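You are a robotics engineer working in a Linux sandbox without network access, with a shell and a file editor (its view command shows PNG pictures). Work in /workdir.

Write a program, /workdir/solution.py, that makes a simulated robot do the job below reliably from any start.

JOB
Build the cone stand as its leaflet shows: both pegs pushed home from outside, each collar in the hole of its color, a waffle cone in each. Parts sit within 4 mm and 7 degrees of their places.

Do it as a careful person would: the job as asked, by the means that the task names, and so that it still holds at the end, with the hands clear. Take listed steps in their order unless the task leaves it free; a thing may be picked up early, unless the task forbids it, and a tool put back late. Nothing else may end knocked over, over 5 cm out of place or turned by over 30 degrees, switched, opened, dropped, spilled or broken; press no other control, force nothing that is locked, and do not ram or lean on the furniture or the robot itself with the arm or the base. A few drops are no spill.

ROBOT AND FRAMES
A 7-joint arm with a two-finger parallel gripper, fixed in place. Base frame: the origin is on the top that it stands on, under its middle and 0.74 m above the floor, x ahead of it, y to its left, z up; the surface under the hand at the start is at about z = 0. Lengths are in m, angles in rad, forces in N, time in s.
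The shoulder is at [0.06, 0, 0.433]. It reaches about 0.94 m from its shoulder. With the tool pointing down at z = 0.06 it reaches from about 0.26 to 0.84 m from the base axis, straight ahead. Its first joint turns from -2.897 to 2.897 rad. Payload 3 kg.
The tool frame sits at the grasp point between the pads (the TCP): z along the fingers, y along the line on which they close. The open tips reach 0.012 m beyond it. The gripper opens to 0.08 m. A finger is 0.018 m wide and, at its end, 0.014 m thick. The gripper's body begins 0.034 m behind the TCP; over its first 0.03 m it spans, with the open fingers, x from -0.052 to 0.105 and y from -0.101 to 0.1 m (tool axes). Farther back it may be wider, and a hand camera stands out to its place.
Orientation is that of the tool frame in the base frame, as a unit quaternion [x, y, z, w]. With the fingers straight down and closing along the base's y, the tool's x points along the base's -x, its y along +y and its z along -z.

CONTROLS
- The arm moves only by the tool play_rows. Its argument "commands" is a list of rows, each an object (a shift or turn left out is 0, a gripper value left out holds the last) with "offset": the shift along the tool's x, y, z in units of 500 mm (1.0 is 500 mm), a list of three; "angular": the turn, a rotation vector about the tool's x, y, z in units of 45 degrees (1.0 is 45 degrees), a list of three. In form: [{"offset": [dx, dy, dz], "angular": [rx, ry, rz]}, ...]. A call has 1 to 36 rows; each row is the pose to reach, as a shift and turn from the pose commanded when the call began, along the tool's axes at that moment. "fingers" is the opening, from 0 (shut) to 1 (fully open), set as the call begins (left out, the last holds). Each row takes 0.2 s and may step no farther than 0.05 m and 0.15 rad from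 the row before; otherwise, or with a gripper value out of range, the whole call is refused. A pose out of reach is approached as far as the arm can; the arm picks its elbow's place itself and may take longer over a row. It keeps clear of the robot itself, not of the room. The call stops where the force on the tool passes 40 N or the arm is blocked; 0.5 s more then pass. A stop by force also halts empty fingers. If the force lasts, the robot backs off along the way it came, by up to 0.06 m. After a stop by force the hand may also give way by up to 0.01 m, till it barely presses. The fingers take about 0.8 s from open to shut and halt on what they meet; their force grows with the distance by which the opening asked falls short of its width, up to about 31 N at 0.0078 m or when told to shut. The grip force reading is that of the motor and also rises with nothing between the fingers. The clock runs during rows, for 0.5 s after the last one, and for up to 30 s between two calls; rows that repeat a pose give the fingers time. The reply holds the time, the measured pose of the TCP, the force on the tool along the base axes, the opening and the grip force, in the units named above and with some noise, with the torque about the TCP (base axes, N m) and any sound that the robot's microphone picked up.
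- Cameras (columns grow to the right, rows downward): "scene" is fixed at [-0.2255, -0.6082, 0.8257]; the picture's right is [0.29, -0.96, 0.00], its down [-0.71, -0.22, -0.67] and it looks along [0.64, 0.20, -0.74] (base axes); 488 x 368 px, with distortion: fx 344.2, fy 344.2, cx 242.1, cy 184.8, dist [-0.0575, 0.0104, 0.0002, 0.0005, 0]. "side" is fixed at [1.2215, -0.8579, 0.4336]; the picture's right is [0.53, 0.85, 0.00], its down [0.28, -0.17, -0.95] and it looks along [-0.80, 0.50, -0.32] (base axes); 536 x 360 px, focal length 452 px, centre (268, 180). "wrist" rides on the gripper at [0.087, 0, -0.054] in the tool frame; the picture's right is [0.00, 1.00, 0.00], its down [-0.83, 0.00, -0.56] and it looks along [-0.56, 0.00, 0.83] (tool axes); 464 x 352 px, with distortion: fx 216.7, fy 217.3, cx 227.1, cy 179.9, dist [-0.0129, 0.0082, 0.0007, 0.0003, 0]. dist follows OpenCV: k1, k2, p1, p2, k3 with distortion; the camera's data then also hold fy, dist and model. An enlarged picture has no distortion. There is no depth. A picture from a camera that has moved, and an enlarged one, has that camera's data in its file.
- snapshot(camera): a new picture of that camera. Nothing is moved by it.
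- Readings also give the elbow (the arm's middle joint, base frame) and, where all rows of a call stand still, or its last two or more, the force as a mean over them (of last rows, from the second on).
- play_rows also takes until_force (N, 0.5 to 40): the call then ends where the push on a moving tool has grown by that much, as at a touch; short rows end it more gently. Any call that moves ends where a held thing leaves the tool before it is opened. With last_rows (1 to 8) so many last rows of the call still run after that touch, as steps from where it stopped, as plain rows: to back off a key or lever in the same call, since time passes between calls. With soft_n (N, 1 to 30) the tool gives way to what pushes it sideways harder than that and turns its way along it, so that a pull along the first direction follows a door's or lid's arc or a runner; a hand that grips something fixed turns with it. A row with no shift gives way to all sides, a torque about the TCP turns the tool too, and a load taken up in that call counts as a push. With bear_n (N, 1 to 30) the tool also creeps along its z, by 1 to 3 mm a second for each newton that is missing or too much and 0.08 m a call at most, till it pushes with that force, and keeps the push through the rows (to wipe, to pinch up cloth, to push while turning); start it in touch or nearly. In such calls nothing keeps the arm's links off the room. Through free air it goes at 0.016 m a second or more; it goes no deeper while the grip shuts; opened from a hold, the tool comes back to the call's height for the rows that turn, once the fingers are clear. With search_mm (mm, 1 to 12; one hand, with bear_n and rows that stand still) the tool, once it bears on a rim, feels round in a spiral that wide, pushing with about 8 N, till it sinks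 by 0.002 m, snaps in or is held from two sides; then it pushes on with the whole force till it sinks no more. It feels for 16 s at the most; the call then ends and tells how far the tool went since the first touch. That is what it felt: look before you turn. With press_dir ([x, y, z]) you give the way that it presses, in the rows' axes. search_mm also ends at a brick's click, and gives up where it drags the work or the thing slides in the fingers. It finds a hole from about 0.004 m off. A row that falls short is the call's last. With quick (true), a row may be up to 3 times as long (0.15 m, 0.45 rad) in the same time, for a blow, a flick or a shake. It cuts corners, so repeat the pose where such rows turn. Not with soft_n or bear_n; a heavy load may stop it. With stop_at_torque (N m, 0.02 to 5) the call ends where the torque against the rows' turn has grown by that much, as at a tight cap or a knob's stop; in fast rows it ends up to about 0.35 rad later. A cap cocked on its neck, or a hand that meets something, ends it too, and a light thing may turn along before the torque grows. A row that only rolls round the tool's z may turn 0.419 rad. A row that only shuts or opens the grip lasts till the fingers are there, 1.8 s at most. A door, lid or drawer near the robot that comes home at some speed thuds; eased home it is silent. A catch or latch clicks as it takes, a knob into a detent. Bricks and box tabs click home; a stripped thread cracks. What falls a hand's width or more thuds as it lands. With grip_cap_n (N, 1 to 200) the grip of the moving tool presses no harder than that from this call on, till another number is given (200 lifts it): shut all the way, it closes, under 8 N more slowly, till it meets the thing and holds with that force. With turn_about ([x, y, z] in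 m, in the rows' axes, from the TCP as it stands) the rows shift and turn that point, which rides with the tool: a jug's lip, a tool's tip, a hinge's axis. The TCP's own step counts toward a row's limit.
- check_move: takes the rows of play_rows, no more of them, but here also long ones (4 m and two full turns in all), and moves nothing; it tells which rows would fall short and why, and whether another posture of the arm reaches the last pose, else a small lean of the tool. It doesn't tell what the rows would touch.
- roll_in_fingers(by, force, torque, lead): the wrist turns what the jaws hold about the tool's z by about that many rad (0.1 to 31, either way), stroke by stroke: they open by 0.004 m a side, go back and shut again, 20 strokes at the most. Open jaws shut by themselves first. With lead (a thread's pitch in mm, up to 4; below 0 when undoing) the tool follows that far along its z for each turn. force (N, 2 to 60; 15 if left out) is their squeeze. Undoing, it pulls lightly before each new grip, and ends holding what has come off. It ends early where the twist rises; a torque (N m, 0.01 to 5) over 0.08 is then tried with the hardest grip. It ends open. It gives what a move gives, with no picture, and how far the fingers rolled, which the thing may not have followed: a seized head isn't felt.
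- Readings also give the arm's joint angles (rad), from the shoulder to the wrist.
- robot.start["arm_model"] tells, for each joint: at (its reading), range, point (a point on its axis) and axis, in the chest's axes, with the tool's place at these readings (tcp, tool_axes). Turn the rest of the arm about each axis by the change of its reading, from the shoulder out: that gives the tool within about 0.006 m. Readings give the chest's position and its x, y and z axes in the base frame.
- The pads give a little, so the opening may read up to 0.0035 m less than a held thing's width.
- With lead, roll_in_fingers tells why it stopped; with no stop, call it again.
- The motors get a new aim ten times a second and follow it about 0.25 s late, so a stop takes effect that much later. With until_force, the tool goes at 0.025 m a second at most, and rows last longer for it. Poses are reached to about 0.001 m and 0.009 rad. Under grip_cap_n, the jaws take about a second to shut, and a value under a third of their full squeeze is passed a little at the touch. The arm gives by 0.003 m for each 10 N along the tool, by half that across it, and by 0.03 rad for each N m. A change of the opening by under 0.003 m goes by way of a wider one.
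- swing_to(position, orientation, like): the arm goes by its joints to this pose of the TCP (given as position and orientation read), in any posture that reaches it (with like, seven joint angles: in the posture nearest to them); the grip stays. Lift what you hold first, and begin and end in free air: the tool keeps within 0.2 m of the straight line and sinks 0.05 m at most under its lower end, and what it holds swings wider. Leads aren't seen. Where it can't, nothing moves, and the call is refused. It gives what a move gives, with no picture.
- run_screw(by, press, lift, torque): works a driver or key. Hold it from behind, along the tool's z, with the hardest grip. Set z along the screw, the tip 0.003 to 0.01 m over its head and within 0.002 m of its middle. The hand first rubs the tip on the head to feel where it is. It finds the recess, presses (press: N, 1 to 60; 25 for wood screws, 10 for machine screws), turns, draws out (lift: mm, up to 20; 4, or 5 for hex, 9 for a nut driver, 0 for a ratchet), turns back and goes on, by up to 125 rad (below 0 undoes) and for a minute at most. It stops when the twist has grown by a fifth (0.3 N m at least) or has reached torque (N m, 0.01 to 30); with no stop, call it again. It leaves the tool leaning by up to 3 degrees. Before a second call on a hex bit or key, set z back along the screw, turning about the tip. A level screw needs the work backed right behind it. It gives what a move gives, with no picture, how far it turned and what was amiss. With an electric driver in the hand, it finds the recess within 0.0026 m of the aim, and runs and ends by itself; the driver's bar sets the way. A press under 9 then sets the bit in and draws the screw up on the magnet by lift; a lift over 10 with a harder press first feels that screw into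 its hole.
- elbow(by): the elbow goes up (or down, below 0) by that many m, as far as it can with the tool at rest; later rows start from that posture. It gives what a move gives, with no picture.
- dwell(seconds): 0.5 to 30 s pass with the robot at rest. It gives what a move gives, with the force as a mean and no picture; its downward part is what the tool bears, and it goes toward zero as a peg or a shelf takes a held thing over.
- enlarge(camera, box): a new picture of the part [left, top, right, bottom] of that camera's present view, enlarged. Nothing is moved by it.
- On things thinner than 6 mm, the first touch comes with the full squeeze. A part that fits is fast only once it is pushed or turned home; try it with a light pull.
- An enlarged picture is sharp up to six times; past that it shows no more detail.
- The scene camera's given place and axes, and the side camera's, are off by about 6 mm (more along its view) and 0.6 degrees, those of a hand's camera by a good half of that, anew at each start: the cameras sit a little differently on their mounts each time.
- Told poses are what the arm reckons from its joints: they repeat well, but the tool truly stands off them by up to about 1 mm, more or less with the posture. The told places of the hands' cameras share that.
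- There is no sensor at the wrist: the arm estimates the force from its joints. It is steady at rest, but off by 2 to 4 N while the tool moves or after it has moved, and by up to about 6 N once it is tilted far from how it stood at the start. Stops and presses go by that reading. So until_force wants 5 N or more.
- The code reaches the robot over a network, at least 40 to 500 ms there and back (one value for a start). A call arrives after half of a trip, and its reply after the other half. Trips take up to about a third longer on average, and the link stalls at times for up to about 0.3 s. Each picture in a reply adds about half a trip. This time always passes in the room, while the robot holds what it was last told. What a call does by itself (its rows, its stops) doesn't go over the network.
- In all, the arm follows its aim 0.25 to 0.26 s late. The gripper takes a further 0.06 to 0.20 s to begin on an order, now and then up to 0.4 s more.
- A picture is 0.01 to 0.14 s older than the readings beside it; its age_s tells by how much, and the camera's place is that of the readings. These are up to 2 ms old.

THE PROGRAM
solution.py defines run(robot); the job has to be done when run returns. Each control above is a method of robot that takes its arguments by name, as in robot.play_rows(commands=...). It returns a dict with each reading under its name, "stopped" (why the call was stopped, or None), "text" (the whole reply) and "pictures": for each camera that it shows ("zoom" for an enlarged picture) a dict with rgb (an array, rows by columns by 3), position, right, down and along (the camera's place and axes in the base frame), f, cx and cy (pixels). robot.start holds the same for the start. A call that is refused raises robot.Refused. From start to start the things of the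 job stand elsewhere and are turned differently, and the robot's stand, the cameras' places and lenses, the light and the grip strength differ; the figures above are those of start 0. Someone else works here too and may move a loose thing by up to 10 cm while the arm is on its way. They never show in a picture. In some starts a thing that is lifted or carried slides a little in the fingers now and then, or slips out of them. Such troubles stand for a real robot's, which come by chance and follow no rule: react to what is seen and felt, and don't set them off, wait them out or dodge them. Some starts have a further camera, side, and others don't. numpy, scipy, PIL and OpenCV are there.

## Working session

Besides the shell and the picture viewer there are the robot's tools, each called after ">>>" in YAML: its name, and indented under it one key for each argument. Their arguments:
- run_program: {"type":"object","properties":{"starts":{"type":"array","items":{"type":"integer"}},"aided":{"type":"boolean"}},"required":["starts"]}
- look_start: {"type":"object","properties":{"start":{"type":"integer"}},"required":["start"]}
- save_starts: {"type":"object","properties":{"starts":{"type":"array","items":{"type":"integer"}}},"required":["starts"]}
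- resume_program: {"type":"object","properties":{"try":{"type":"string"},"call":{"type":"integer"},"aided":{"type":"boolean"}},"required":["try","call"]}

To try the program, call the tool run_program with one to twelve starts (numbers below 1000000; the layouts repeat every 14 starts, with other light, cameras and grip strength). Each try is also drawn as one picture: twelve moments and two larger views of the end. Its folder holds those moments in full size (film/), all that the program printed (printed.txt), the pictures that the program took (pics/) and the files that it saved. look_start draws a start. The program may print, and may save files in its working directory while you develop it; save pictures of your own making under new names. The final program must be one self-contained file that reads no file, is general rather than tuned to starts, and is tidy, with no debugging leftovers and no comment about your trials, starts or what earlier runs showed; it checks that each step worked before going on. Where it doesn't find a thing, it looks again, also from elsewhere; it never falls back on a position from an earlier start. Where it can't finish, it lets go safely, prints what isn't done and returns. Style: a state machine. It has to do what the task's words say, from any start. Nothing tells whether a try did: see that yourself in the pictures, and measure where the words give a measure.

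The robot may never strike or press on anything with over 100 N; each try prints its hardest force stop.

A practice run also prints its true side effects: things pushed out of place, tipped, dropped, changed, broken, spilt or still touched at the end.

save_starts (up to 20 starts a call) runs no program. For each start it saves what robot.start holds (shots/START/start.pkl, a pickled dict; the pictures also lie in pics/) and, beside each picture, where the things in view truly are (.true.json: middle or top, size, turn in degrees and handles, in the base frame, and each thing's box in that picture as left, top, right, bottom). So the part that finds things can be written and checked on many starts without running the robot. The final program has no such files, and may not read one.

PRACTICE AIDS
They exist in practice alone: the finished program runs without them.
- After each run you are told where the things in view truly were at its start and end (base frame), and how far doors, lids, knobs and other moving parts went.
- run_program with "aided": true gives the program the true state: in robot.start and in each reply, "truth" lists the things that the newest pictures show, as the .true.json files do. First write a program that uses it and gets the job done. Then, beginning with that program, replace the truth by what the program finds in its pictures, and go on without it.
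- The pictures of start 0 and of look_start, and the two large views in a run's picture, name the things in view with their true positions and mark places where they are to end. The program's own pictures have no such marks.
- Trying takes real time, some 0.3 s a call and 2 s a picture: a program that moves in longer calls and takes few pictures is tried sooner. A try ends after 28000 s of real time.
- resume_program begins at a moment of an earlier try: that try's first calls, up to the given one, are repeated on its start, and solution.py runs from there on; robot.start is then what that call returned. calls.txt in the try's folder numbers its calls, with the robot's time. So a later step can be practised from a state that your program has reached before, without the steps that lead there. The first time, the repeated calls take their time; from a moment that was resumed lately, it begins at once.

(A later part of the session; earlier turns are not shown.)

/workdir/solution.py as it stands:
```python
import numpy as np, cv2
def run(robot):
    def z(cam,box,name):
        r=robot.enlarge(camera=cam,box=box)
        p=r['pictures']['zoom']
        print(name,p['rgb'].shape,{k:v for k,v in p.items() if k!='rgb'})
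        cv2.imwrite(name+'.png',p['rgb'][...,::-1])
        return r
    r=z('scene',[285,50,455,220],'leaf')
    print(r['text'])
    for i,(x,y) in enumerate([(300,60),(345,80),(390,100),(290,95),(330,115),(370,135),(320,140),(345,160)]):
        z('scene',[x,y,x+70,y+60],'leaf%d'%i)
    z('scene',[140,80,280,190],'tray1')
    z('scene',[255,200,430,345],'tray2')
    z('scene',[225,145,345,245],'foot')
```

>>> run_program:
  starts: [1]

```text
start 1: the program ran to its end; ended at 3 s after 12 calls; force stops 0; side effects: none; picture: runs/003_start1/film.png
truly, at the start (base frame, m): slate foot middle [0.412, -0.293, 0.012], turned -5.0 degrees; drip dish middle [0.044, -0.325, 0.021], turned 3.0 degrees; upright middle [-0.001, -0.237, 0.076], turned 3.0 degrees; locking peg middle [0.015, -0.487, 0.019], turned 3.0 degrees; drip dish middle [0.049, -0.41, 0.021], turned 3.0 degrees; upright middle [0.054, -0.234, 0.076], turned 3.0 degrees; locking peg middle [0.081, -0.483, 0.019], turned -177.0 degrees; cone rack middle [0.17, -0.338, 0.022], turned 93.0 degrees; cone collar middle [0.654, -0.467, 0.019], turned 0.0 degrees; waffle cone middle [0.748, -0.467, 0.07], turned 0.0 degrees; cone collar middle [0.654, -0.383, 0.019], turned 0.0 degrees; waffle cone middle [0.748, -0.383, 0.07], turned 0.0 degrees; cone collar middle [0.654, -0.299, 0.019], turned 0.0 degrees; waffle cone middle [0.748, -0.299, 0.07], turned 0.0 degrees; cone collar middle [0.654, -0.215, 0.019], turned 0.0 degrees; waffle cone middle [0.748, -0.215, 0.07], turned 0.0 degrees
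truly, at the end (base frame, m): slate foot middle [0.412, -0.293, 0.012], turned -5.0 degrees; drip dish middle [0.044, -0.325, 0.021], turned 3.0 degrees; upright middle [-0.001, -0.237, 0.076], turned 3.0 degrees; locking peg middle [0.015, -0.487, 0.019], turned 3.0 degrees; drip dish middle [0.049, -0.41, 0.021], turned 3.0 degrees; upright middle [0.054, -0.234, 0.076], turned 3.0 degrees; locking peg middle [0.081, -0.483, 0.019], turned -177.0 degrees; cone rack middle [0.17, -0.338, 0.022], turned 93.0 degrees; cone collar middle [0.654, -0.467, 0.019], turned 0.0 degrees; waffle cone middle [0.748, -0.467, 0.07], turned 0.0 degrees; cone collar middle [0.654, -0.383, 0.019], turned 0.0 degrees; waffle cone middle [0.748, -0.383, 0.07], turned 0.0 degrees; cone collar middle [0.654, -0.299, 0.019], turned 0.0 degrees; waffle cone middle [0.748, -0.299, 0.07], turned 0.0 degrees; cone collar middle [0.654, -0.215, 0.019], turned 0.0 degrees; waffle cone middle [0.748, -0.215, 0.07], turned 0.0 degrees
412,  0.7658]), 'right': array([0.5809, 0.8139, 0.    ]), 'down': array([ 0.5566, -0.3973, -0.7296]), 'along': array([-0.5939,  0.4239, -0.6839]), 'f': 2250.5, 'cx': -600.9, 'cy': 645.0, 'age_s': 0.013}
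leaf2 (372, 488, 3) {'position': array([ 0.9808, -0.8412,  0.7658]), 'right': array([0.5809, 0.8139, 0.    ]), 'down': array([ 0.5566, -0.3973, -0.7296]), 'along': array([-0.5939,  0.4239, -0.6839]), 'f': 2244.3, 'cx': -878.5, 'cy': 523.3, 'age_s': 0.039}
leaf3 (372, 488, 3) {'position': array([ 0.9808, -0.8412,  0.7658]), 'right': array([0.5809, 0.8139, 0.    ]), 'down': array([ 0.5566, -0.3973, -0.7296]), 'along': array([-0.5939,  0.4239, -0.6839]), 'f': 2275.5, 'cx': -266.9, 'cy': 554.9, 'age_s': 0.045}
leaf4 (372, 488, 3) {'position': array([ 0.9808, -0.8412,  0.7658]), 'right': array([0.5809, 0.8139, 0.    ]), 'down': array([ 0.5566, -0.3973, -0.7296]), 'along': array([-0.5939,  0.4239, -0.6839]), 'f': 2275.5, 'cx': -514.9, 'cy': 432.4, 'age_s': 0.038}
leaf5 (372, 488, 3) {'position': array([ 0.9808, -0.8412,  0.7658]), 'right': array([0.5809, 0.8139, 0.    ]), 'down': array([ 0.5566, -0.3973, -0.7296]), 'along': array([-0.5939,  0.4239, -0.6839]), 'f': 2269.2, 'cx': -762.7, 'cy': 309.4, 'age_s': 0.031}
leaf6 (372, 488, 3) {'position': array([ 0.9808, -0.8412,  0.7658]), 'right': array([0.5809, 0.8139, 0.    ]), 'down': array([ 0.5566, -0.3973, -0.7296]), 'along': array([-0.5939,  0.4239, -0.6839]), 'f': 2285.0, 'cx': -455.0, 'cy': 278.3, 'age_s': 0.024}
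leaf7 (372, 488, 3) {'position': array([ 0.9808, -0.8412,  0.7658]), 'right': array([0.5809, 0.8139, 0.    ]), 'down': array([ 0.5566, -0.3973, -0.7296]), 'along': array([-0.5939,  0.4239, -0.6839]), 'f': 2278.7, 'cx': -609.2, 'cy': 153.8, 'age_s': 0.034}
tray1 (372, 488, 3) {'position': array([ 0.9808, -0.8412,  0.7658]), 'right': array([0.5809, 0.8139, 0.    ]), 'down': array([ 0.5566, -0.3973, -0.7296]), 'along': array([-0.5939,  0.4239, -0.6839]), 'f': 1246.8, 'cx': 352.9, 'cy': 354.7, 'age_s': 0.017}
tray2 (372, 488, 3) {'position': array([ 0.9808, -0.8412,  0.7658]), 'right': array([0.5809, 0.8139, 0.    ]), 'down': array([ 0.5566, -0.3973, -0.7296]), 'along': array([-0.5939,  0.4239, -0.6839]), 'f': 929.8, 'cx': -12.9, 'cy': -38.1, 'age_s': 0.04}
foot (372, 488, 3) {'position': array([ 0.9808, -0.8412,  0.7658]), 'right': array([0.5809, 0.8139, 0.    ]), 'down': array([ 0.5566, -0.3973, -0.7296]), 'along': array([-0.5939,  0.4239, -0.6839]), 'f': 1375.6, 'cx': 84.3, 'cy': 148.1, 'age_s': 0.039}
```

```bash
cd /workdir; ls -R runs/003_start1; cat runs/003_start1/printed.txt | head -30; cat runs/003_start1/calls.txt; python3 -c "
import cv2, numpy as np
d='runs/003_start1/'
import glob,os
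f=lambda n: cv2.imread(glob.glob(d+'**/'+n+'.png',recursive=True)[0])
ims=[f('leaf')]+[f('leaf%d'%i) for i in range(8)]+[f('tray1'),f('tray2'),f('foot')]
ims=[cv2.resize(i,(488,372)) for i in ims]
cv2.imwrite('tmp/a.png',np.vstack([np.hstack(ims[i*4:i*4+4]) for i in range(3)]))
"
```

```text
runs/003_start1:
calls.txt
film
film.png
foot.png
leaf.png
leaf0.png
leaf1.png
leaf2.png
leaf3.png
leaf4.png
leaf5.png
leaf6.png
leaf7.png
pics
printed.txt
solution.py
tray1.png
tray2.png

runs/003_start1/film:
00_0s.png
01_0s.png
02_0s.png
03_0s.png
04_0s.png
05_0s.png
06_3s.png
07_3s.png
08_3s.png
09_3s.png
10_3s.png
11_3s.png

runs/003_start1/pics:
000_scene.json
000_scene.png
000_side.json
000_side.png
000_wrist.json
000_wrist.png
001_zoom.json
001_zoom.png
002_zoom.json
002_zoom.png
003_zoom.json
003_zoom.png
004_zoom.json
004_zoom.png
005_zoom.json
005_zoom.png
006_zoom.json
006_zoom.png
007_zoom.json
007_zoom.png
008_zoom.json
008_zoom.png
009_zoom.json
009_zoom.png
010_zoom.json
010_zoom.png
011_zoom.json
011_zoom.png
012_zoom.json
012_zoom.png
leaf (372, 488, 3) {'position': array([ 0.9808, -0.8412,  0.7658]), 'right': array([0.5809, 0.8139, 0.    ]), 'down': array([ 0.5566, -0.3973, -0.7296]), 'along': array([-0.5939,  0.4239, -0.6839]), 'f': 794.9, 'cx': -35.3, 'cy': 295.7, 'age_s': 0.037}
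2.14 times; it has an f, cx and cy of its own
leaf0 (372, 488, 3) {'position': array([ 0.9808, -0.8412,  0.7658]), 'right': array([0.5809, 0.8139, 0.    ]), 'down': array([ 0.5566, -0.3973, -0.7296]), 'along': array([-0.5939,  0.4239, -0.6839]), 'f': 2250.5, 'cx': -324.0, 'cy': 765.7, 'age_s': 0.02}
leaf1 (372, 488, 3) {'position': array([ 0.9808, -0.8412,  0.7658]), 'right': array([0.5809, 0.8139, 0.    ]), 'down': array([ 0.5566, -0.3973, -0.7296]), 'along': array([-0.5939,  0.4239, -0.6839]), 'f': 2250.5, 'cx': -600.9, 'cy': 645.0, 'age_s': 0.013}
leaf2 (372, 488, 3) {'position': array([ 0.9808, -0.8412,  0.7658]), 'right': array([0.5809, 0.8139, 0.    ]), 'down': array([ 0.5566, -0.3973, -0.7296]), 'along': array([-0.5939,  0.4239, -0.6839]), 'f': 2244.3, 'cx': -878.5, 'cy': 523.3, 'age_s': 0.039}
leaf3 (372, 488, 3) {'position': array([ 0.9808, -0.8412,  0.7658]), 'right': array([0.5809, 0.8139, 0.    ]), 'down': array([ 0.5566, -0.3973, -0.7296]), 'along': array([-0.5939,  0.4239, -0.6839]), 'f': 2275.5, 'cx': -266.9, 'cy': 554.9, 'age_s': 0.045}
leaf4 (372, 488, 3) {'position': array([ 0.9808, -0.8412,  0.7658]), 'right': array([0.5809, 0.8139, 0.    ]), 'down': array([ 0.5566, -0.3973, -0.7296]), 'along': array([-0.5939,  0.4239, -0.6839]), 'f': 2275.5, 'cx': -514.9, 'cy': 432.4, 'age_s': 0.038}
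leaf5 (372, 488, 3) {'position': array([ 0.9808, -0.8412,  0.7658]), 'right': array([0.5809, 0.8139, 0.    ]), 'down': array([ 0.5566, -0.3973, -0.7296]), 'along': array([-0.5939,  0.4239, -0.6839]), 'f': 2269.2, 'cx': -762.7, 'cy': 309.4, 'age_s': 0.031}
leaf6 (372, 488, 3) {'position': array([ 0.9808, -0.8412,  0.7658]), 'right': array([0.5809, 0.8139, 0.    ]), 'down': array([ 0.5566, -0.3973, -0.7296]), 'along': array([-0.5939,  0.4239, -0.6839]), 'f': 2285.0, 'cx': -455.0, 'cy': 278.3, 'age_s': 0.024}
leaf7 (372, 488, 3) {'position': array([ 0.9808, -0.8412,  0.7658]), 'right': array([0.5809, 0.8139, 0.    ]), 'down': array([ 0.5566, -0.3973, -0.7296]), 'along': array([-0.5939,  0.4239, -0.6839]), 'f': 2278.7, 'cx': -609.2, 'cy': 153.8, 'age_s': 0.034}
tray1 (372, 488, 3) {'position': array([ 0.9808, -0.8412,  0.7658]), 'right': array([0.5809, 0.8139, 0.    ]), 'down': array([ 0.5566, -0.3973, -0.7296]), 'along': array([-0.5939,  0.4239, -0.6839]), 'f': 1246.8, 'cx': 352.9, 'cy': 354.7, 'age_s': 0.017}
tray2 (372, 488, 3) {'position': array([ 0.9808, -0.8412,  0.7658]), 'right': array([0.5809, 0.8139, 0.    ]), 'down': array([ 0.5566, -0.3973, -0.7296]), 'along': array([-0.5939,  0.4239, -0.6839]), 'f': 929.8, 'cx': -12.9, 'cy': -38.1, 'age_s': 0.04}
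foot (372, 488, 3) {'position': array([ 0.9808, -0.8412,  0.7658]), 'right': array([0.5809, 0.8139, 0.    ]), 'down': array([ 0.5566, -0.3973, -0.7296]), 'along': array([-0.5939,  0.4239, -0.6839]), 'f': 1375.6, 'cx': 84.3, 'cy': 148.1, 'age_s': 0.039}
1 0.1 s enlarge
2 0.4 s enlarge
3 0.6 s enlarge
4 0.9 s enlarge
5 1.1 s enlarge
6 1.4 s enlarge
7 1.7 s enlarge
8 1.9 s enlarge
9 2.2 s enlarge
10 2.5 s enlarge
11 2.9 s enlarge
12 3.2 s enlarge
```

View /workdir/tmp/a.png

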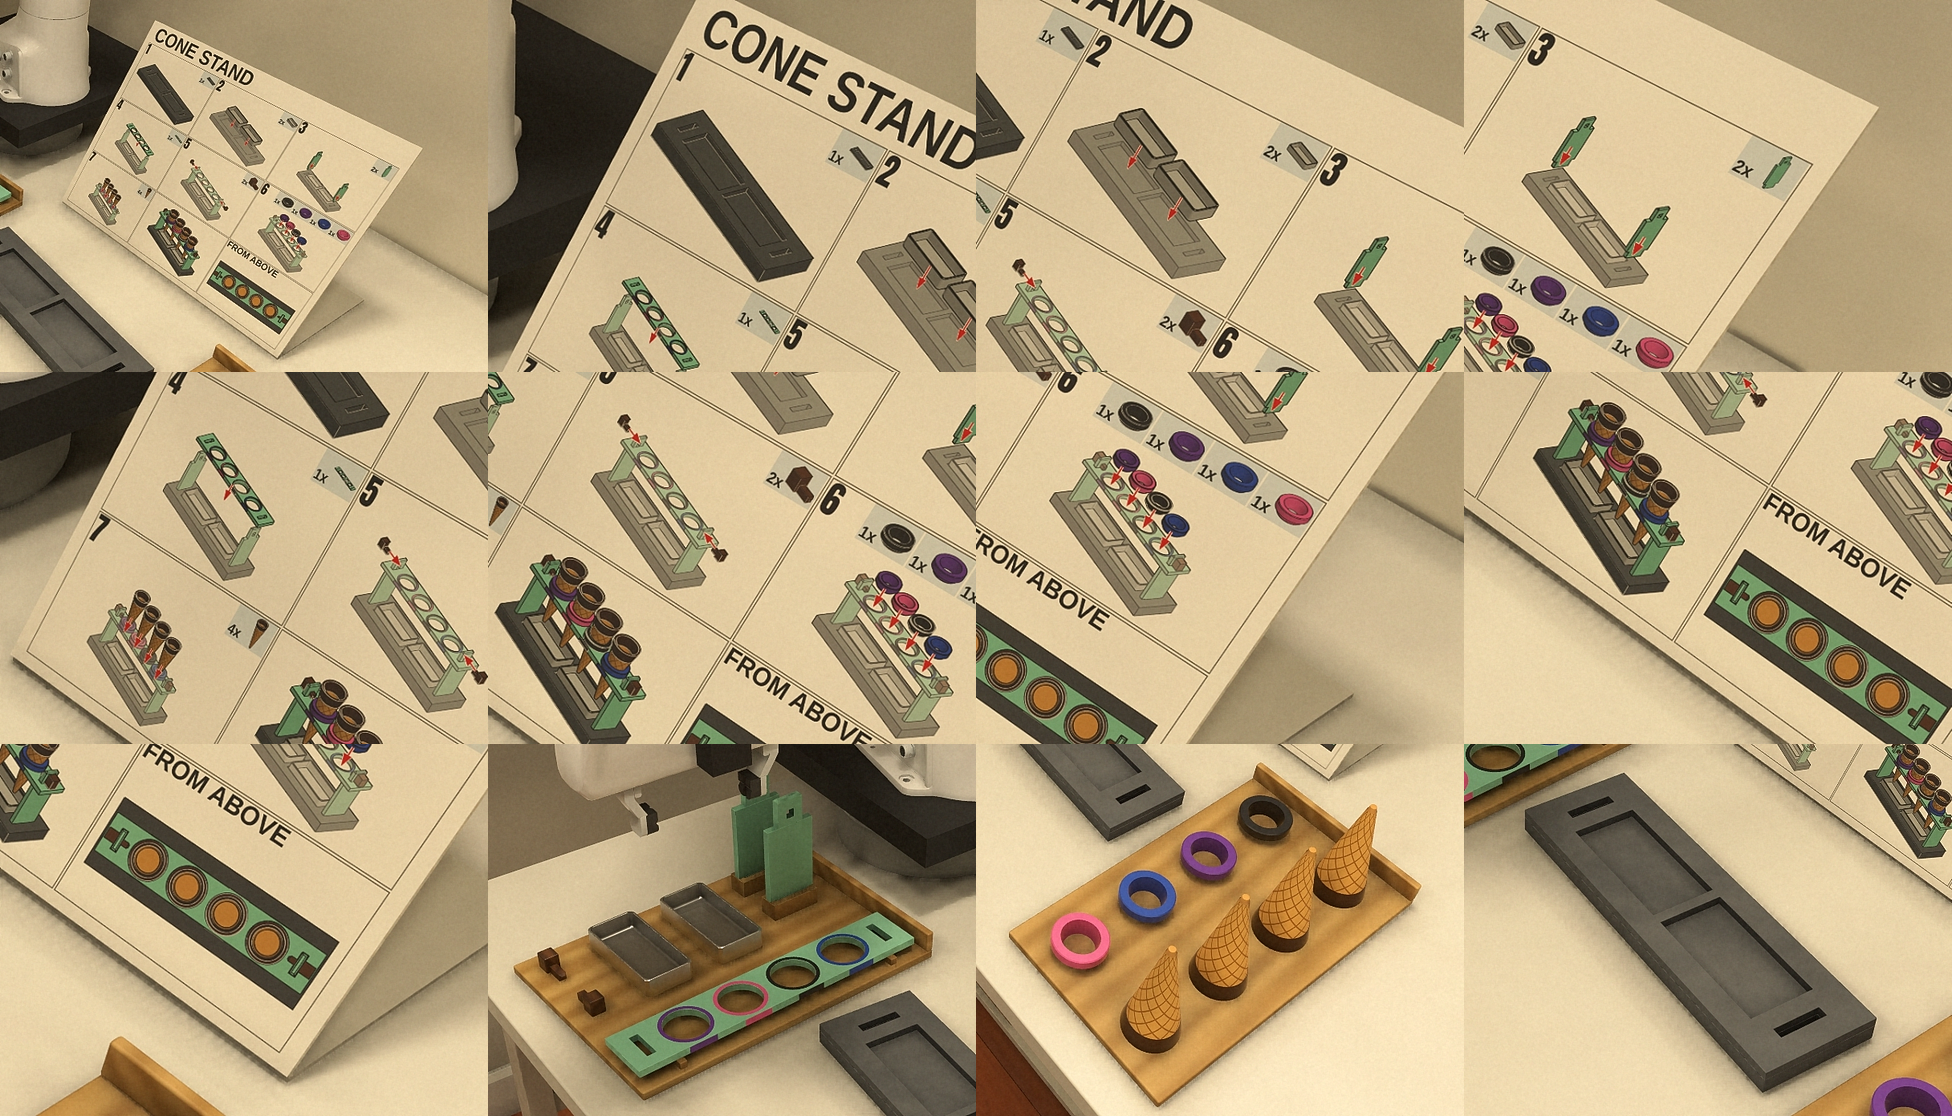

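```bash
cd /workdir; mkdir -p dev; cat > dev/base0.py <<'E'
import time, pickle
import numpy as np, cv2
from scipy.spatial.transform import Rotation as Rot

def down(yaw=0.0, tilt=0.0):
    """tool pointing down; camera side towards heading yaw+180deg; tilt>0 leans the fingers away from the camera side"""
    R0=np.diag([-1.,1.,-1.])
    return Rot.from_euler('z',yaw).as_matrix()@Rot.from_euler('y',-tilt).as_matrix()@R0

class Arm:
    def __init__(s,robot):
        s.robot=robot; s.last=robot.start
        s.p=np.array(s.last['position'],float); s.R=Rot.from_quat(s.last['orientation']).as_matrix()
        s.log=[]
    def meas(s):
        return np.array(s.last['position'],float), Rot.from_quat(s.last['orientation']).as_matrix()
    def rows(s,p,R,step=0.04,astep=0.12):
        d=s.R.T@(np.array(p)-s.p); rv=Rot.from_matrix(s.R.T@R).as_rotvec()
        n=int(max(1,np.ceil(np.linalg.norm(d)/step),np.ceil(np.linalg.norm(rv)/astep)))
        return [dict(offset=list(d*(i+1)/n/0.5),angular=list(rv*(i+1)/n/(np.pi/4))) for i in range(n)]
    def go(s,p,R=None,hold=1,step=0.04,astep=0.12,**kw):
        R=s.R if R is None else R
        rows=s.rows(p,R,step,astep); rows+= [rows[-1]]*hold
        t=time.time()
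        r=s.robot.play_rows(commands=rows,**kw); s.last=r
        s.p=np.array(p,float); s.R=R
        pm,Rm=s.meas()
        print('go',np.round(p,4),'err mm',np.round((pm-s.p)*1e3,1),'deg',np.round(np.degrees(Rot.from_matrix(Rm@R.T).as_rotvec()),2),'stop',r['stopped'],'F',r['contact_force'],'w',r['gripper_width'],'pics',list(r.get('pictures',{})),'q',r['joint angles'],'t',r['clock'])
        return r
    def snap(s,cam='wrist',name=None):
        r=s.robot.snapshot(camera=cam); p=r['pictures'][cam]
        s.log.append(dict(name=name,cam=cam,pic=p,tcp=s.meas(),w=s.last['gripper_width'],truth=r.get('truth')))
        return p
    def zoom(s,box,cam='wrist',name=None):
        r=s.robot.enlarge(camera=cam,box=[int(v) for v in box]); p=r['pictures']['zoom']
        s.log.append(dict(name=name,cam=cam+'zoom',pic=p,tcp=s.meas(),w=s.last['gripper_width'],truth=r.get('truth')))
        return p
    def save(s):
        pickle.dump(s.log,open('log.pkl','wb'))
E
cat dev/base0.py > solution.py; cat >> solution.py <<'E'
def run(robot):
    a=Arm(robot)
    r=a.go(a.p+[0,0,0.08]); print(r['text']); print(r.keys())
    r=a.go([0.5,-0.29,0.30],down(0,-0.6)); print(r['text'])
    r=robot.snapshot(camera='wrist'); print(r['text'],r.keys())
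    a.snap(name='foot')
    a.go([0.25,-0.36,0.30],down(0,-0.6))
    a.snap(name='tray1')
    a.go([0.112,-0.3,0.30],down(0,0))
    a.snap(name='tray1b')
    for tgt,R in [([0.112,-0.232,0.125],down(0,0)),([0.112,-0.232,0.125],down(-np.pi/2,0)),([0.057,-0.232,0.125],down(-np.pi/2,0)),([0.057,-0.21,0.125],down(-np.pi/2,0))]:
        rows=a.rows(tgt,R)
        r=robot.check_move(commands=rows); print(r['text'],r.keys())
    a.go([0.55,-0.34,0.30],down(0,0))
    a.snap(name='tray2')
    a.zoom([0,0,464,352])
    a.zoom([100,100,300,200])
    a.zoom([100,200,150,250])
    print(a.log[-1]['pic'].keys())
    for l in a.log: print({k:(v if k!='rgb' else v.shape) for k,v in l['pic'].items()})
    a.save()
E
```

```text
(no output)
```

>>> run_program:
  starts: [0]
  aided: true

```text
start 0: the program ran to its end; ended at 16 s after 17 calls; force stops 0; side effects: none; picture: runs/004_start0/film.png
truly, at the start (base frame, m): slate foot middle [0.467, -0.29, 0.012], turned 0.0 degrees; drip dish middle [0.097, -0.322, 0.021], turned 0.0 degrees; upright middle [0.057, -0.232, 0.076], turned 0.0 degrees; locking peg middle [0.059, -0.482, 0.019], turned 0.0 degrees; drip dish middle [0.097, -0.407, 0.021], turned 0.0 degrees; upright middle [0.112, -0.232, 0.076], turned 0.0 degrees; locking peg middle [0.125, -0.482, 0.019], turned 180.0 degrees; cone rack middle [0.222, -0.343, 0.022], turned 90.0 degrees; cone collar middle [0.704, -0.467, 0.019], turned 0.0 degrees; waffle cone middle [0.798, -0.467, 0.07], turned 0.0 degrees; cone collar middle [0.704, -0.383, 0.019], turned 0.0 degrees; waffle cone middle [0.798, -0.383, 0.07], turned 0.0 degrees; cone collar middle [0.704, -0.299, 0.019], turned 0.0 degrees; waffle cone middle [0.798, -0.299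, 0.07], turned 0.0 degrees; cone collar middle [0.704, -0.215, 0.019], turned 0.0 degrees; waffle cone middle [0.798, -0.215, 0.07], turned 0.0 degrees
truly, at the end (base frame, m): slate foot middle [0.467, -0.29, 0.012], turned 0.0 degrees; drip dish middle [0.097, -0.322, 0.021], turned 0.0 degrees; upright middle [0.057, -0.232, 0.076], turned 0.0 degrees; locking peg middle [0.059, -0.482, 0.019], turned 0.0 degrees; drip dish middle [0.097, -0.407, 0.021], turned 0.0 degrees; upright middle [0.112, -0.232, 0.076], turned 0.0 degrees; locking peg middle [0.125, -0.482, 0.019], turned 180.0 degrees; cone rack middle [0.222, -0.343, 0.022], turned 90.0 degrees; cone collar middle [0.704, -0.467, 0.019], turned 0.0 degrees; waffle cone middle [0.798, -0.467, 0.07], turned 0.0 degrees; cone collar middle [0.704, -0.383, 0.019], turned 0.0 degrees; waffle cone middle [0.798, -0.383, 0.07], turned 0.0 degrees; cone collar middle [0.704, -0.299, 0.019], turned 0.0 degrees; waffle cone middle [0.798, -0.299, 0.07], turned 0.0 degrees; cone collar middle [0.704, -0.215, 0.019], turned 0.0 degrees; waffle cone middle [0.798, -0.215, 0.07], turned 0.0 degrees
.55 -0.34  0.3 ] err mm [0.3 0.5 0.1] deg [ 0.   -0.23  0.  ] stop None F [-2.0, -1.8, -1.3] w 0.08 pics [] q [-0.225, 0.323, -0.398, 2.026, 0.171, 0.82, -0.721] t 13.8
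dict_keys(['position', 'right', 'down', 'along', 'f', 'cx', 'cy', 'age_s', 'rgb'])
{'position': array([ 0.4596, -0.2891,  0.3936]), 'right': array([-8.e-04,  1.e+00, -5.e-04]), 'down': array([ 1.0e+00,  8.0e-04, -4.7e-03]), 'along': array([-4.7e-03, -5.0e-04, -1.0e+00]), 'f': 216.7, 'cx': 227.1, 'cy': 179.9, 'fy': 217.3, 'dist': array([-0.0129,  0.0082,  0.0007,  0.0003,  0.    ]), 'model': 'radial', 'age_s': 0.026, 'rgb': (352, 464, 3)}
{'position': array([ 0.2097, -0.3581,  0.3936]), 'right': array([-1.1e-03,  1.0e+00, -9.0e-04]), 'down': array([ 1.    ,  0.0011, -0.0048]), 'along': array([-4.8e-03, -9.0e-04, -1.0e+00]), 'f': 216.7, 'cx': 227.1, 'cy': 179.9, 'fy': 217.3, 'dist': array([-0.0129,  0.0082,  0.0007,  0.0003,  0.    ]), 'model': 'radial', 'age_s': 0.039, 'rgb': (352, 464, 3)}
{'position': array([ 0.0261, -0.298 ,  0.3538]), 'right': array([ 0.002 ,  1.    , -0.0026]), 'down': array([ 8.250e-01, -2.000e-04,  5.651e-01]), 'along': array([ 0.5651, -0.0034, -0.825 ]), 'f': 216.7, 'cx': 227.1, 'cy': 179.9, 'fy': 217.3, 'dist': array([-0.0129,  0.0082,  0.0007,  0.0003,  0.    ]), 'model': 'radial', 'age_s': 0.035, 'rgb': (352, 464, 3)}
{'position': array([ 0.4638, -0.3382,  0.3537]), 'right': array([ 0.0015,  1.    , -0.0015]), 'down': array([ 8.249e-01, -4.000e-04,  5.652e-01]), 'along': array([ 0.5652, -0.0021, -0.8249]), 'f': 216.7, 'cx': 227.1, 'cy': 179.9, 'fy': 217.3, 'dist': array([-0.0129,  0.0082,  0.0007,  0.0003,  0.    ]), 'model': 'radial', 'age_s': 0.022, 'rgb': (352, 464, 3)}
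{'position': array([ 0.4637, -0.3382,  0.3537]), 'right': array([ 0.0015,  1.    , -0.0016]), 'down': array([ 8.249e-01, -4.000e-04,  5.652e-01]), 'along': array([ 0.5652, -0.0022, -0.8249]), 'f': 215.9, 'cx': 227.2, 'cy': 181.3, 'age_s': 0.024, 'rgb': (354, 464, 3)}
{'position': array([ 0.4637, -0.3382,  0.3538]), 'right': array([ 0.0014,  1.    , -0.0016]), 'down': array([ 8.249e-01, -3.000e-04,  5.652e-01]), 'along': array([ 0.5652, -0.0021, -0.8249]), 'f': 500.7, 'cx': 295.1, 'cy': 246.6, 'age_s': 0.035, 'rgb': (354, 464, 3)}
{'position': array([ 0.4637, -0.3382,  0.3537]), 'right': array([ 0.0014,  1.    , -0.0016]), 'down': array([ 8.250e-01, -3.000e-04,  5.651e-01]), 'along': array([ 0.5651, -0.0021, -0.825 ]), 'f': 1532.6, 'cx': 956.3, 'cy': -141.8, 'age_s': 0.026, 'rgb': (354, 464, 3)}
```

```bash
cd /workdir; cat runs/004*/printed.txt; ls runs/004*/pics
```

```text
go [ 0.4877 -0.1167  0.3294] err mm [-0.2  0.2  0. ] deg [0. 0. 0.] stop None F [-0.7, -1.8, -1.5] w 0.08 pics [] q [-0.258, -0.161, -0.007, 2.543, -0.002, 0.757, -0.264] t 1.5
clock: 1.5
position: [0.4875, -0.1165, 0.3294]
orientation: [0.0, 1.0, 0.0, 0.001]
contact_force: [-0.7, -1.8, -1.5]
moment: [0.09, -0.12, -0.06]
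gripper_width: 0.08
finger_force: 0.1
joint angles: [-0.258, -0.161, -0.007, 2.543, -0.002, 0.757, -0.264]
elbow: [0.0901, -0.0079, 0.758]
joints allow a turn about the tool's z of: [2.443, -3.491]
chest position: [-0.0001, 0.0001, 0.4328]
chest axes: [[1.0, 0.0, 0.0], [0.0, 1.0, 0.0], [0.0, 0.0, 1.0]]
dict_keys(['stopped', 'text', 'clock', 'position', 'orientation', 'contact_force', 'moment', 'gripper_width', 'finger_force', 'joint angles', 'elbow', "joints allow a turn about the tool's z of", 'chest position', 'chest axes', 'truth', 'pictures'])
go [ 0.5  -0.29  0.3 ] err mm [-0.3 -0.6  0.1] deg [0.14 0.17 0.08] stop None F [-1.5, 1.1, -1.9] w 0.08 pics [] q [-0.365, 0.41, -0.134, 1.834, -0.225, 1.442, -0.414] t 3.6
clock: 3.6
position: [0.4997, -0.2906, 0.3001]
orientation: [-0.001, 0.955, 0.001, -0.297]
contact_force: [-1.5, 1.1, -1.9]
moment: [-0.22, -0.06, -0.07]
gripper_width: 0.08
finger_force: 0.0
joint angles: [-0.365, 0.41, -0.134, 1.834, -0.225, 1.442, -0.414]
elbow: [0.244, -0.0819, 0.6897]
joints allow a turn about the tool's z of: [2.618, -3.316]
chest position: [-0.0001, 0.0001, 0.4328]
chest axes: [[1.0, 0.0, 0.0], [0.0, 1.0, 0.0], [0.0, 0.0, 1.0]]
taken dict_keys(['stopped', 'text', 'taken', 'truth', 'pictures'])
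go [ 0.25 -0.36  0.3 ] err mm [ 0.   0.7 -0.1] deg [0.03 0.06 0.11] stop None F [-1.6, 0.2, -1.5] w 0.08 pics [] q [-0.555, 0.002, -0.344, 2.428, -0.503, 1.166, -0.592] t 6.8
go [ 0.112 -0.3    0.3  ] err mm [0.  0.3 0.1] deg [-0.11 -0.34  0.  ] stop None F [-1.4, -1.0, -1.8] w 0.08 pics [] q [-0.838, -0.667, -0.691, 2.962, -0.571, 0.808, -0.998] t 9.1
every row is in reach dict_keys(['stopped', 'text', 'every row is in reach', 'truth', 'pictures'])
every row is in reach dict_keys(['stopped', 'text', 'every row is in reach', 'truth', 'pictures'])
every row is in reach dict_keys(['stopped', 'text', 'every row is in reach', 'truth', 'pictures'])
would fall short: row 7, 8, 9, 10, 11, 12, 13, 14 (row 7: joint 4 at its end (1 is at the shoulder); short by 0.004 m and 0.017 rad; another posture of the arm reaches the last pose) dict_keys(['stopped', 'text', 'would fall short', 'truth', 'pictures'])
go [ 0.55 -0.34  0.3 ] err mm [0.3 0.5 0.1] deg [ 0.   -0.23  0.  ] stop None F [-2.0, -1.8, -1.3] w 0.08 pics [] q [-0.225, 0.323, -0.398, 2.026, 0.171, 0.82, -0.721] t 13.8
dict_keys(['position', 'right', 'down', 'along', 'f', 'cx', 'cy', 'age_s', 'rgb'])
{'position': array([ 0.4596, -0.2891,  0.3936]), 'right': array([-8.e-04,  1.e+00, -5.e-04]), 'down': array([ 1.0e+00,  8.0e-04, -4.7e-03]), 'along': array([-4.7e-03, -5.0e-04, -1.0e+00]), 'f': 216.7, 'cx': 227.1, 'cy': 179.9, 'fy': 217.3, 'dist': array([-0.0129,  0.0082,  0.0007,  0.0003,  0.    ]), 'model': 'radial', 'age_s': 0.026, 'rgb': (352, 464, 3)}
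{'position': array([ 0.2097, -0.3581,  0.3936]), 'right': array([-1.1e-03,  1.0e+00, -9.0e-04]), 'down': array([ 1.    ,  0.0011, -0.0048]), 'along': array([-4.8e-03, -9.0e-04, -1.0e+00]), 'f': 216.7, 'cx': 227.1, 'cy': 179.9, 'fy': 217.3, 'dist': array([-0.0129,  0.0082,  0.0007,  0.0003,  0.    ]), 'model': 'radial', 'age_s': 0.039, 'rgb': (352, 464, 3)}
{'position': array([ 0.0261, -0.298 ,  0.3538]), 'right': array([ 0.002 ,  1.    , -0.0026]), 'down': array([ 8.250e-01, -2.000e-04,  5.651e-01]), 'along': array([ 0.5651, -0.0034, -0.825 ]), 'f': 216.7, 'cx': 227.1, 'cy': 179.9, 'fy': 217.3, 'dist': array([-0.0129,  0.0082,  0.0007,  0.0003,  0.    ]), 'model': 'radial', 'age_s': 0.035, 'rgb': (352, 464, 3)}
{'position': array([ 0.4638, -0.3382,  0.3537]), 'right': array([ 0.0015,  1.    , -0.0015]), 'down': array([ 8.249e-01, -4.000e-04,  5.652e-01]), 'along': array([ 0.5652, -0.0021, -0.8249]), 'f': 216.7, 'cx': 227.1, 'cy': 179.9, 'fy': 217.3, 'dist': array([-0.0129,  0.0082,  0.0007,  0.0003,  0.    ]), 'model': 'radial', 'age_s': 0.022, 'rgb': (352, 464, 3)}
{'position': array([ 0.4637, -0.3382,  0.3537]), 'right': array([ 0.0015,  1.    , -0.0016]), 'down': array([ 8.249e-01, -4.000e-04,  5.652e-01]), 'along': array([ 0.5652, -0.0022, -0.8249]), 'f': 215.9, 'cx': 227.2, 'cy': 181.3, 'age_s': 0.024, 'rgb': (354, 464, 3)}
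{'position': array([ 0.4637, -0.3382,  0.3538]), 'right': array([ 0.0014,  1.    , -0.0016]), 'down': array([ 8.249e-01, -3.000e-04,  5.652e-01]), 'along': array([ 0.5652, -0.0021, -0.8249]), 'f': 500.7, 'cx': 295.1, 'cy': 246.6, 'age_s': 0.035, 'rgb': (354, 464, 3)}
{'position': array([ 0.4637, -0.3382,  0.3537]), 'right': array([ 0.0014,  1.    , -0.0016]), 'down': array([ 8.250e-01, -3.000e-04,  5.651e-01]), 'along': array([ 0.5651, -0.0021, -0.825 ]), 'f': 1532.6, 'cx': 956.3, 'cy': -141.8, 'age_s': 0.026, 'rgb': (354, 464, 3)}
000_scene.json
000_scene.png
000_side.json
000_side.png
000_wrist.json
000_wrist.png
003_wrist.json
003_wrist.png
004_wrist.json
004_wrist.png
007_wrist.json
007_wrist.png
009_wrist.json
009_wrist.png
016_wrist.json
016_wrist.png
017_zoom.json
017_zoom.png
018_zoom.json
018_zoom.png
019_zoom.json
019_zoom.png
```

```bash
cd /workdir; cat > dev/mont.py <<'E'
import sys,cv2,numpy as np,glob,os
def mont(files,out,cols=4,size=None,scale=1):
    ims=[]
    for f in files:
        im=cv2.imread(f) if isinstance(f,str) else f.copy()
        if scale!=1: im=cv2.resize(im,None,fx=scale,fy=scale,interpolation=cv2.INTER_CUBIC)
        if isinstance(f,str): cv2.putText(im,os.path.basename(f)[:-4],(3,14),0,0.5,(0,255,255),1)
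        ims.append(im)
    h=max(i.shape[0] for i in ims); w=max(i.shape[1] for i in ims)
    ims=[np.pad(i,((0,h-i.shape[0]),(0,w-i.shape[1]),(0,0))) for i in ims]
    cols=min(cols,len(ims))
    while len(ims)%cols: ims.append(np.zeros_like(ims[0]))
    cv2.imwrite(out,np.vstack([np.hstack(ims[i:i+cols]) for i in range(0,len(ims),cols)]))
if __name__=='__main__':
    mont(sys.argv[3:],'/workdir/tmp/a.png',int(sys.argv[1]),scale=float(sys.argv[2]))
E
python3 dev/mont.py 4 1 runs/004*/pics/00[3-9]*.png runs/004*/pics/01*.png; cat runs/004*/calls.txt; python3 -c "
import pickle
L=pickle.load(open('runs/004_start0/log.pkl','rb'))
print(L[0]['truth'])"
```

```text
1 1.5 s play_rows
2 3.6 s play_rows
3 3.9 s snapshot
4 4.3 s snapshot
5 6.8 s play_rows
6 7.0 s snapshot
7 9.1 s play_rows
8 9.4 s snapshot
9 9.7 s check_move
10 10.0 s check_move
11 10.3 s check_move
12 10.5 s check_move
13 13.8 s play_rows
14 14.1 s snapshot
15 14.4 s enlarge
16 14.8 s enlarge
17 15.4 s enlarge
[{'name': 'slate foot', 'centre': [0.467, -0.29, 0.012], 'size': [0.33, 0.1, 0.024], 'yaw': 0.0, 'tilt': 0, 'foot_top_z': [0.0, 0.024]}, {'name': 'drip dish', 'centre': [0.097, -0.322, 0.021], 'size': [0.112, 0.054, 0.022], 'yaw': 0.0, 'tilt': 0, 'foot_top_z': [0.01, 0.032]}, {'name': 'upright', 'centre': [0.057, -0.232, 0.076], 'size': [0.008, 0.056, 0.13], 'yaw': 0.0, 'tilt': 0, 'foot_top_z': [0.011, 0.141]}, {'name': 'locking peg', 'centre': [0.059, -0.482, 0.019], 'size': [0.036, 0.016, 0.018], 'yaw': 0.0, 'tilt': 0, 'foot_top_z': [0.01, 0.028]}, {'name': 'drip dish', 'centre': [0.097, -0.407, 0.021], 'size': [0.112, 0.054, 0.022], 'yaw': 0.0, 'tilt': 0, 'foot_top_z': [0.01, 0.032]}, {'name': 'upright', 'centre': [0.112, -0.232, 0.076], 'size': [0.008, 0.056, 0.13], 'yaw': 0.0, 'tilt': 0, 'foot_top_z':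 [0.011, 0.141]}, {'name': 'locking peg', 'centre': [0.125, -0.482, 0.019], 'size': [0.036, 0.016, 0.018], 'yaw': 180.0, 'tilt': 0, 'foot_top_z': [0.01, 0.028]}, {'name': 'cone rack', 'centre': [0.222, -0.343, 0.022], 'size': [0.324, 0.058, 0.008], 'yaw': 90.0, 'tilt': 0, 'foot_top_z': [0.018, 0.026]}, {'name': 'cone collar', 'centre': [0.704, -0.467, 0.019], 'size': [0.053, 0.053, 0.018], 'yaw': 0.0, 'tilt': 0, 'foot_top_z': [0.01, 0.028]}, {'name': 'waffle cone', 'centre': [0.798, -0.467, 0.07], 'size': [0.05, 0.05, 0.12], 'yaw': 0.0, 'tilt': 0, 'foot_top_z': [0.01, 0.13]}, {'name': 'cone collar', 'centre': [0.704, -0.383, 0.019], 'size': [0.053, 0.053, 0.018], 'yaw': 0.0, 'tilt': 0, 'foot_top_z': [0.01, 0.028]}, {'name': 'waffle cone', 'centre': [0.798, -0.383, 0.07], 'size': [0.05, 0.05, 0.12], 'yaw': 0.0, 'tilt': 0, 'foot_top_z': [0.01, 0.13]}, {'name': 'cone collar', 'centre': [0.704, -0.299, 0.019], 'size': [0.053, 0.053, 0.018], 'yaw': 0.0, 'tilt': 0, 'foot_top_z': [0.01, 0.028]}, {'name': 'waffle cone', 'centre': [0.798, -0.299, 0.07], 'size': [0.05, 0.05, 0.12], 'yaw': 0.0, 'tilt': 0, 'foot_top_z': [0.01, 0.13]}, {'name': 'cone collar', 'centre': [0.704, -0.215, 0.019], 'size': [0.053, 0.053, 0.018], 'yaw': 0.0, 'tilt': 0, 'foot_top_z': [0.01, 0.028]}, {'name': 'waffle cone', 'centre': [0.798, -0.215, 0.07], 'size': [0.05, 0.05, 0.12], 'yaw': 0.0, 'tilt': 0, 'foot_top_z': [0.01, 0.13]}]
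```

View /workdir/tmp/a.png

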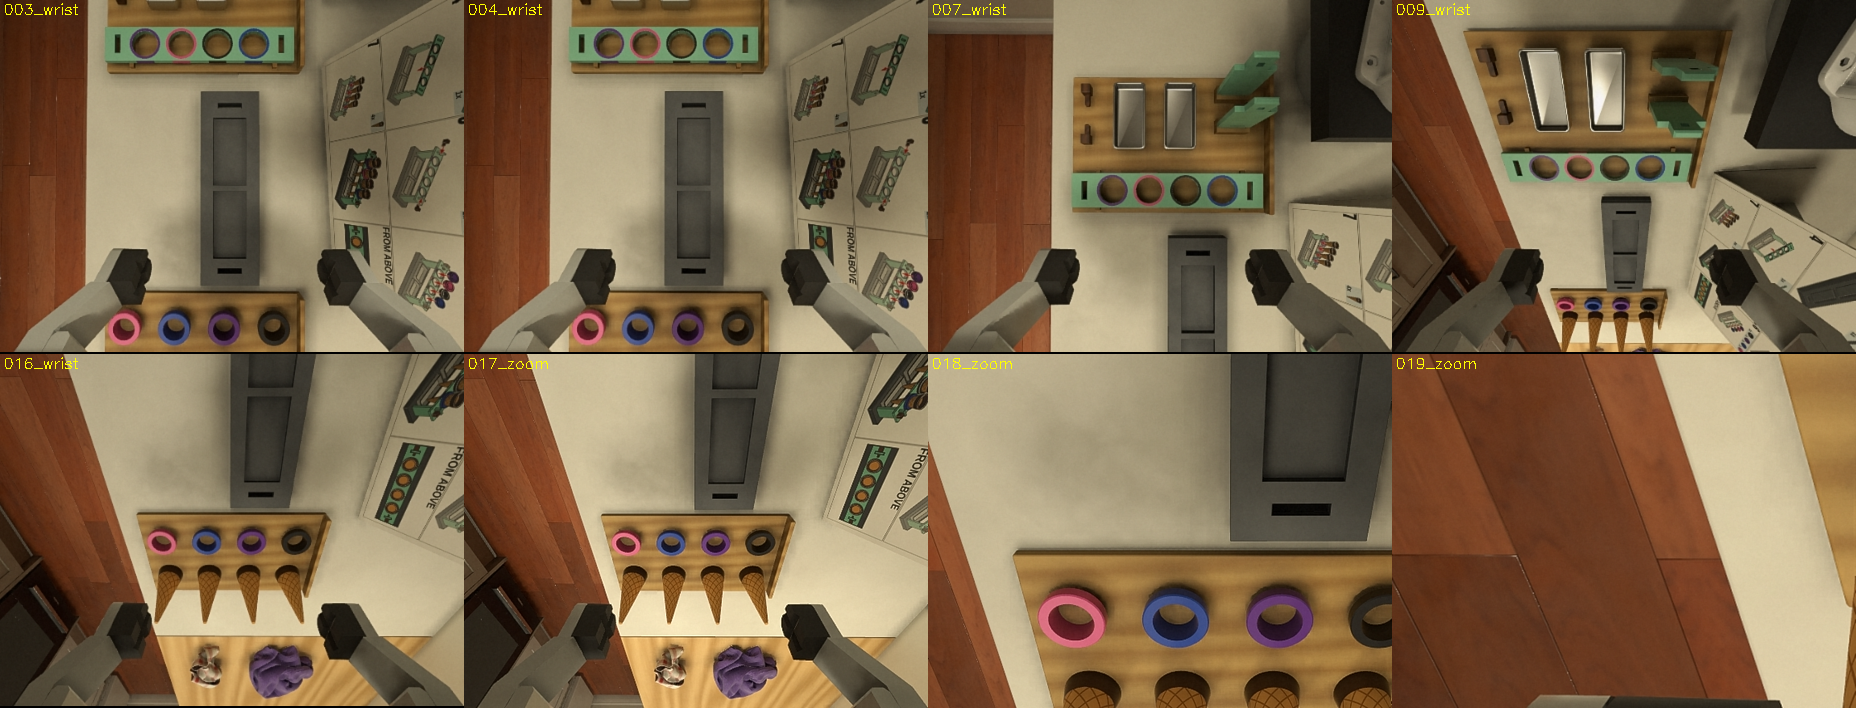

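View /workdir/runs/004_start0/film.png

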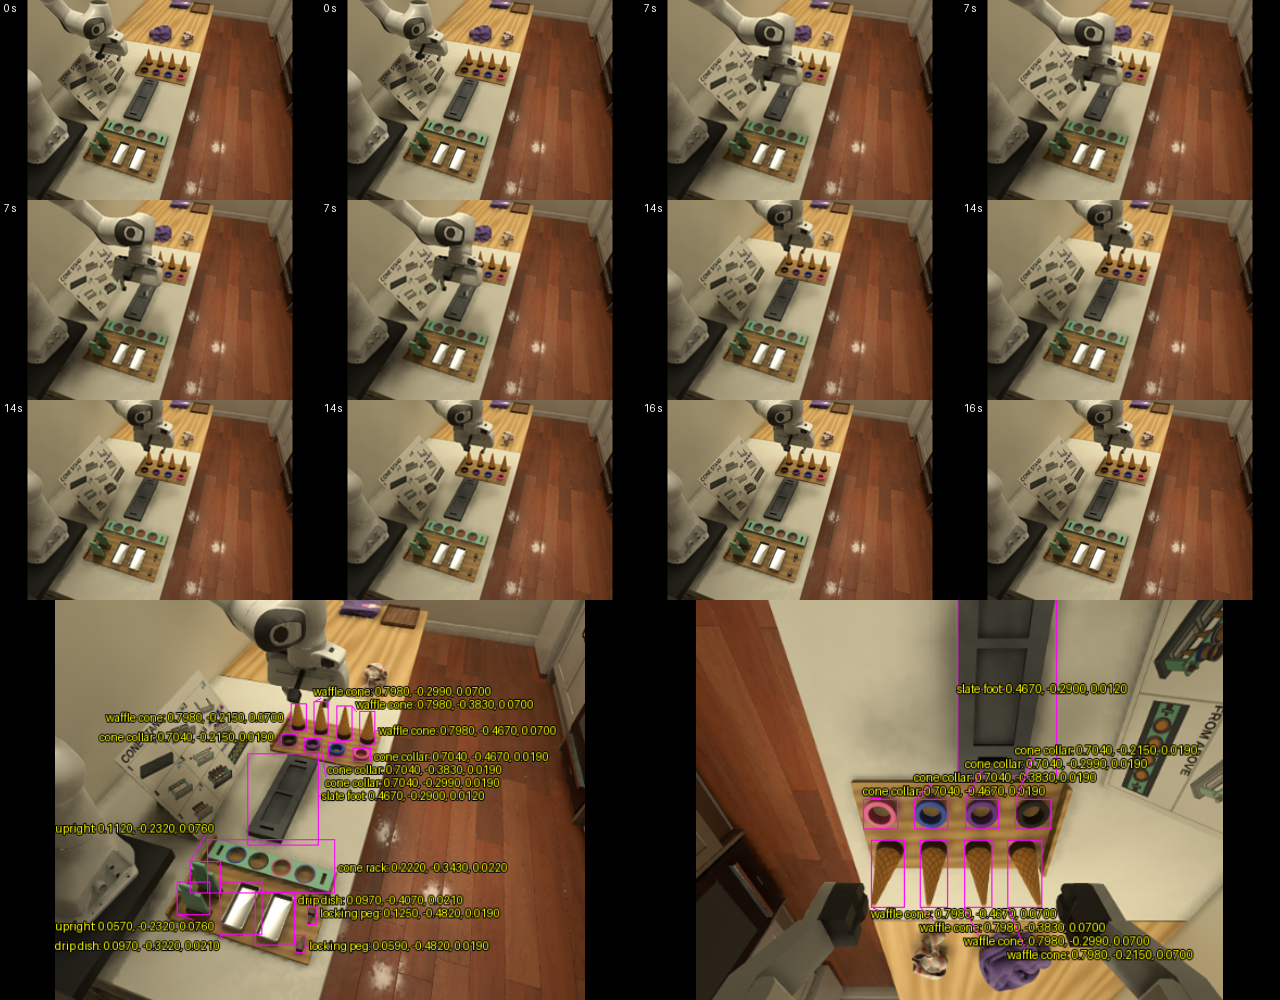

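```bash
cd /workdir; cat >> dev/base0.py <<'E'

CAMP=np.array([0.087,0,-0.054]); CAMA=np.array([-0.563,0,0.8265])
def proj(p,X):
    X=np.atleast_2d(X)-p['position']
    z=X@p['along']; return np.stack([p['cx']+p['f']*(X@p['right'])/z,p['cy']+p.get('fy',p['f'])*(X@p['down'])/z],1)
def camof(a):
    p,R=a.meas(); al=R@CAMA; r=R@[0,1,0]
    return dict(position=p+R@CAMP,along=al,right=r,down=np.cross(al,r),f=216.7,cx=227.1,cy=179.9)
def aim(a,target,yaw,tilt,dist):
    R=down(yaw,tilt); p=np.array(target)-R@CAMA*dist-R@CAMP
    return p,R
def zoomon(a,c,half,name,cam=None,which='wrist'):
    P=np.array([[sx,sy,sz] for sx in(-1,1) for sy in (-1,1) for sz in (-1,1)])*half+c
    uv=proj(cam or camof(a),P); lo=uv.min(0); hi=uv.max(0); m=(lo+hi)/2; h=np.maximum((hi-lo)/2+3,[38,29])
    W,H=(464,352) if cam is None else cam['rgb'].shape[1::-1]
    b=np.r_[np.maximum(m-h,0),np.minimum(m+h,[W,H])]
    try: return a.zoom(b,name=name,cam=which)
    except Exception as e: print('zoomfail',name,b,e)
E
cat dev/base0.py > solution.py; cat >> solution.py <<'E'
def run(robot):
    a=Arm(robot)
    A=np.array
    a.go(a.p+[0,0,0.08])
    def view(t,yaw,tilt,dist,items):
        p,R=aim(a,t,np.radians(yaw),tilt,dist)
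        zs=max(a.p[2],p[2],0.25)
        a.go([a.p[0],a.p[1],zs]); a.go([p[0],p[1],zs],R); a.go(p,R,hold=2)
        a.snap(name='full')
        for n,c,h in items: zoomon(a,A(c),A(h),n)
    F=[('footA',[0.35,-0.29,0.012],[0.055,0.055,0.012]),('footM',[0.467,-0.29,0.012],[0.055,0.055,0.012]),('footB',[0.585,-0.29,0.012],[0.055,0.055,0.012])]
    view([0.467,-0.29,0.02],0,-0.6,0.28,F)
    view([0.467,-0.29,0.02],0,0,0.28,F)
    view([0.467,-0.29,0.02],-90,0,0.3,F)
    view([0.467,-0.29,0.02],90,0,0.3,F)
    view([0.467,-0.29,0.02],-150,0,0.3,F)
    RK=[('rack%d'%i,[0.222,-0.343+y,0.022],[0.033,0.045,0.004]) for i,y in enumerate([-0.12,-0.04,0.04,0.12])]
    DI=[('dish0',[0.097,-0.322,0.021],[0.058,0.03,0.011]),('dish1',[0.097,-0.407,0.021],[0.058,0.03,0.011])]
    PG=[('peg0',[0.059,-0.482,0.019],[0.02,0.01,0.01]),('peg1',[0.125,-0.482,0.019],[0.02,0.01,0.01])]
    UP=[('upTop',[0.085,-0.232,0.12],[0.03,0.03,0.025]),('upBot',[0.085,-0.232,0.03],[0.04,0.035,0.025])]
    view([0.2,-0.36,0.02],0,-0.6,0.3,RK+DI+PG)
    view([0.14,-0.33,0.03],-170,0,0.33,RK+DI+PG+UP)
    view([0.10,-0.26,0.07],-170,0.4,0.27,UP)
    view([0.10,-0.40,0.02],-90,0,0.26,RK[:2]+DI+PG)
    view([0.09,-0.48,0.02],-90,0.4,0.2,PG)
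    view([0.09,-0.48,0.02],0,-0.3,0.18,PG+DI[1:])
    CO=[('collar%d'%i,[0.704,-0.467+0.084*i,0.019],[0.028,0.028,0.01]) for i in (0,1,2)]
    CN=[('cone%d'%i,[0.798,-0.467+0.084*i,0.07],[0.026,0.026,0.062]) for i in (1,2)]
    view([0.704,-0.34,0.02],0,0,0.27,CO+CN)
    view([0.74,-0.34,0.04],0,0.5,0.3,CO+CN)
    for cam in ['scene','side']:
        p=a.snap(cam,name=cam)
        zoomon(a,a.p+a.R@[0,0,-0.06],A([0.09,0.09,0.09]),'hand',p,cam)
    p=robot.start['pictures']['side']
    zoomon(a,A([0.798,-0.467,0.07]),A([0.03,0.03,0.065]),'conesS',p,'side')
    zoomon(a,A([0.704,-0.467,0.02]),A([0.03,0.03,0.02]),'collarS',p,'side')
    a.save()
E
```

```text
(no output)
```

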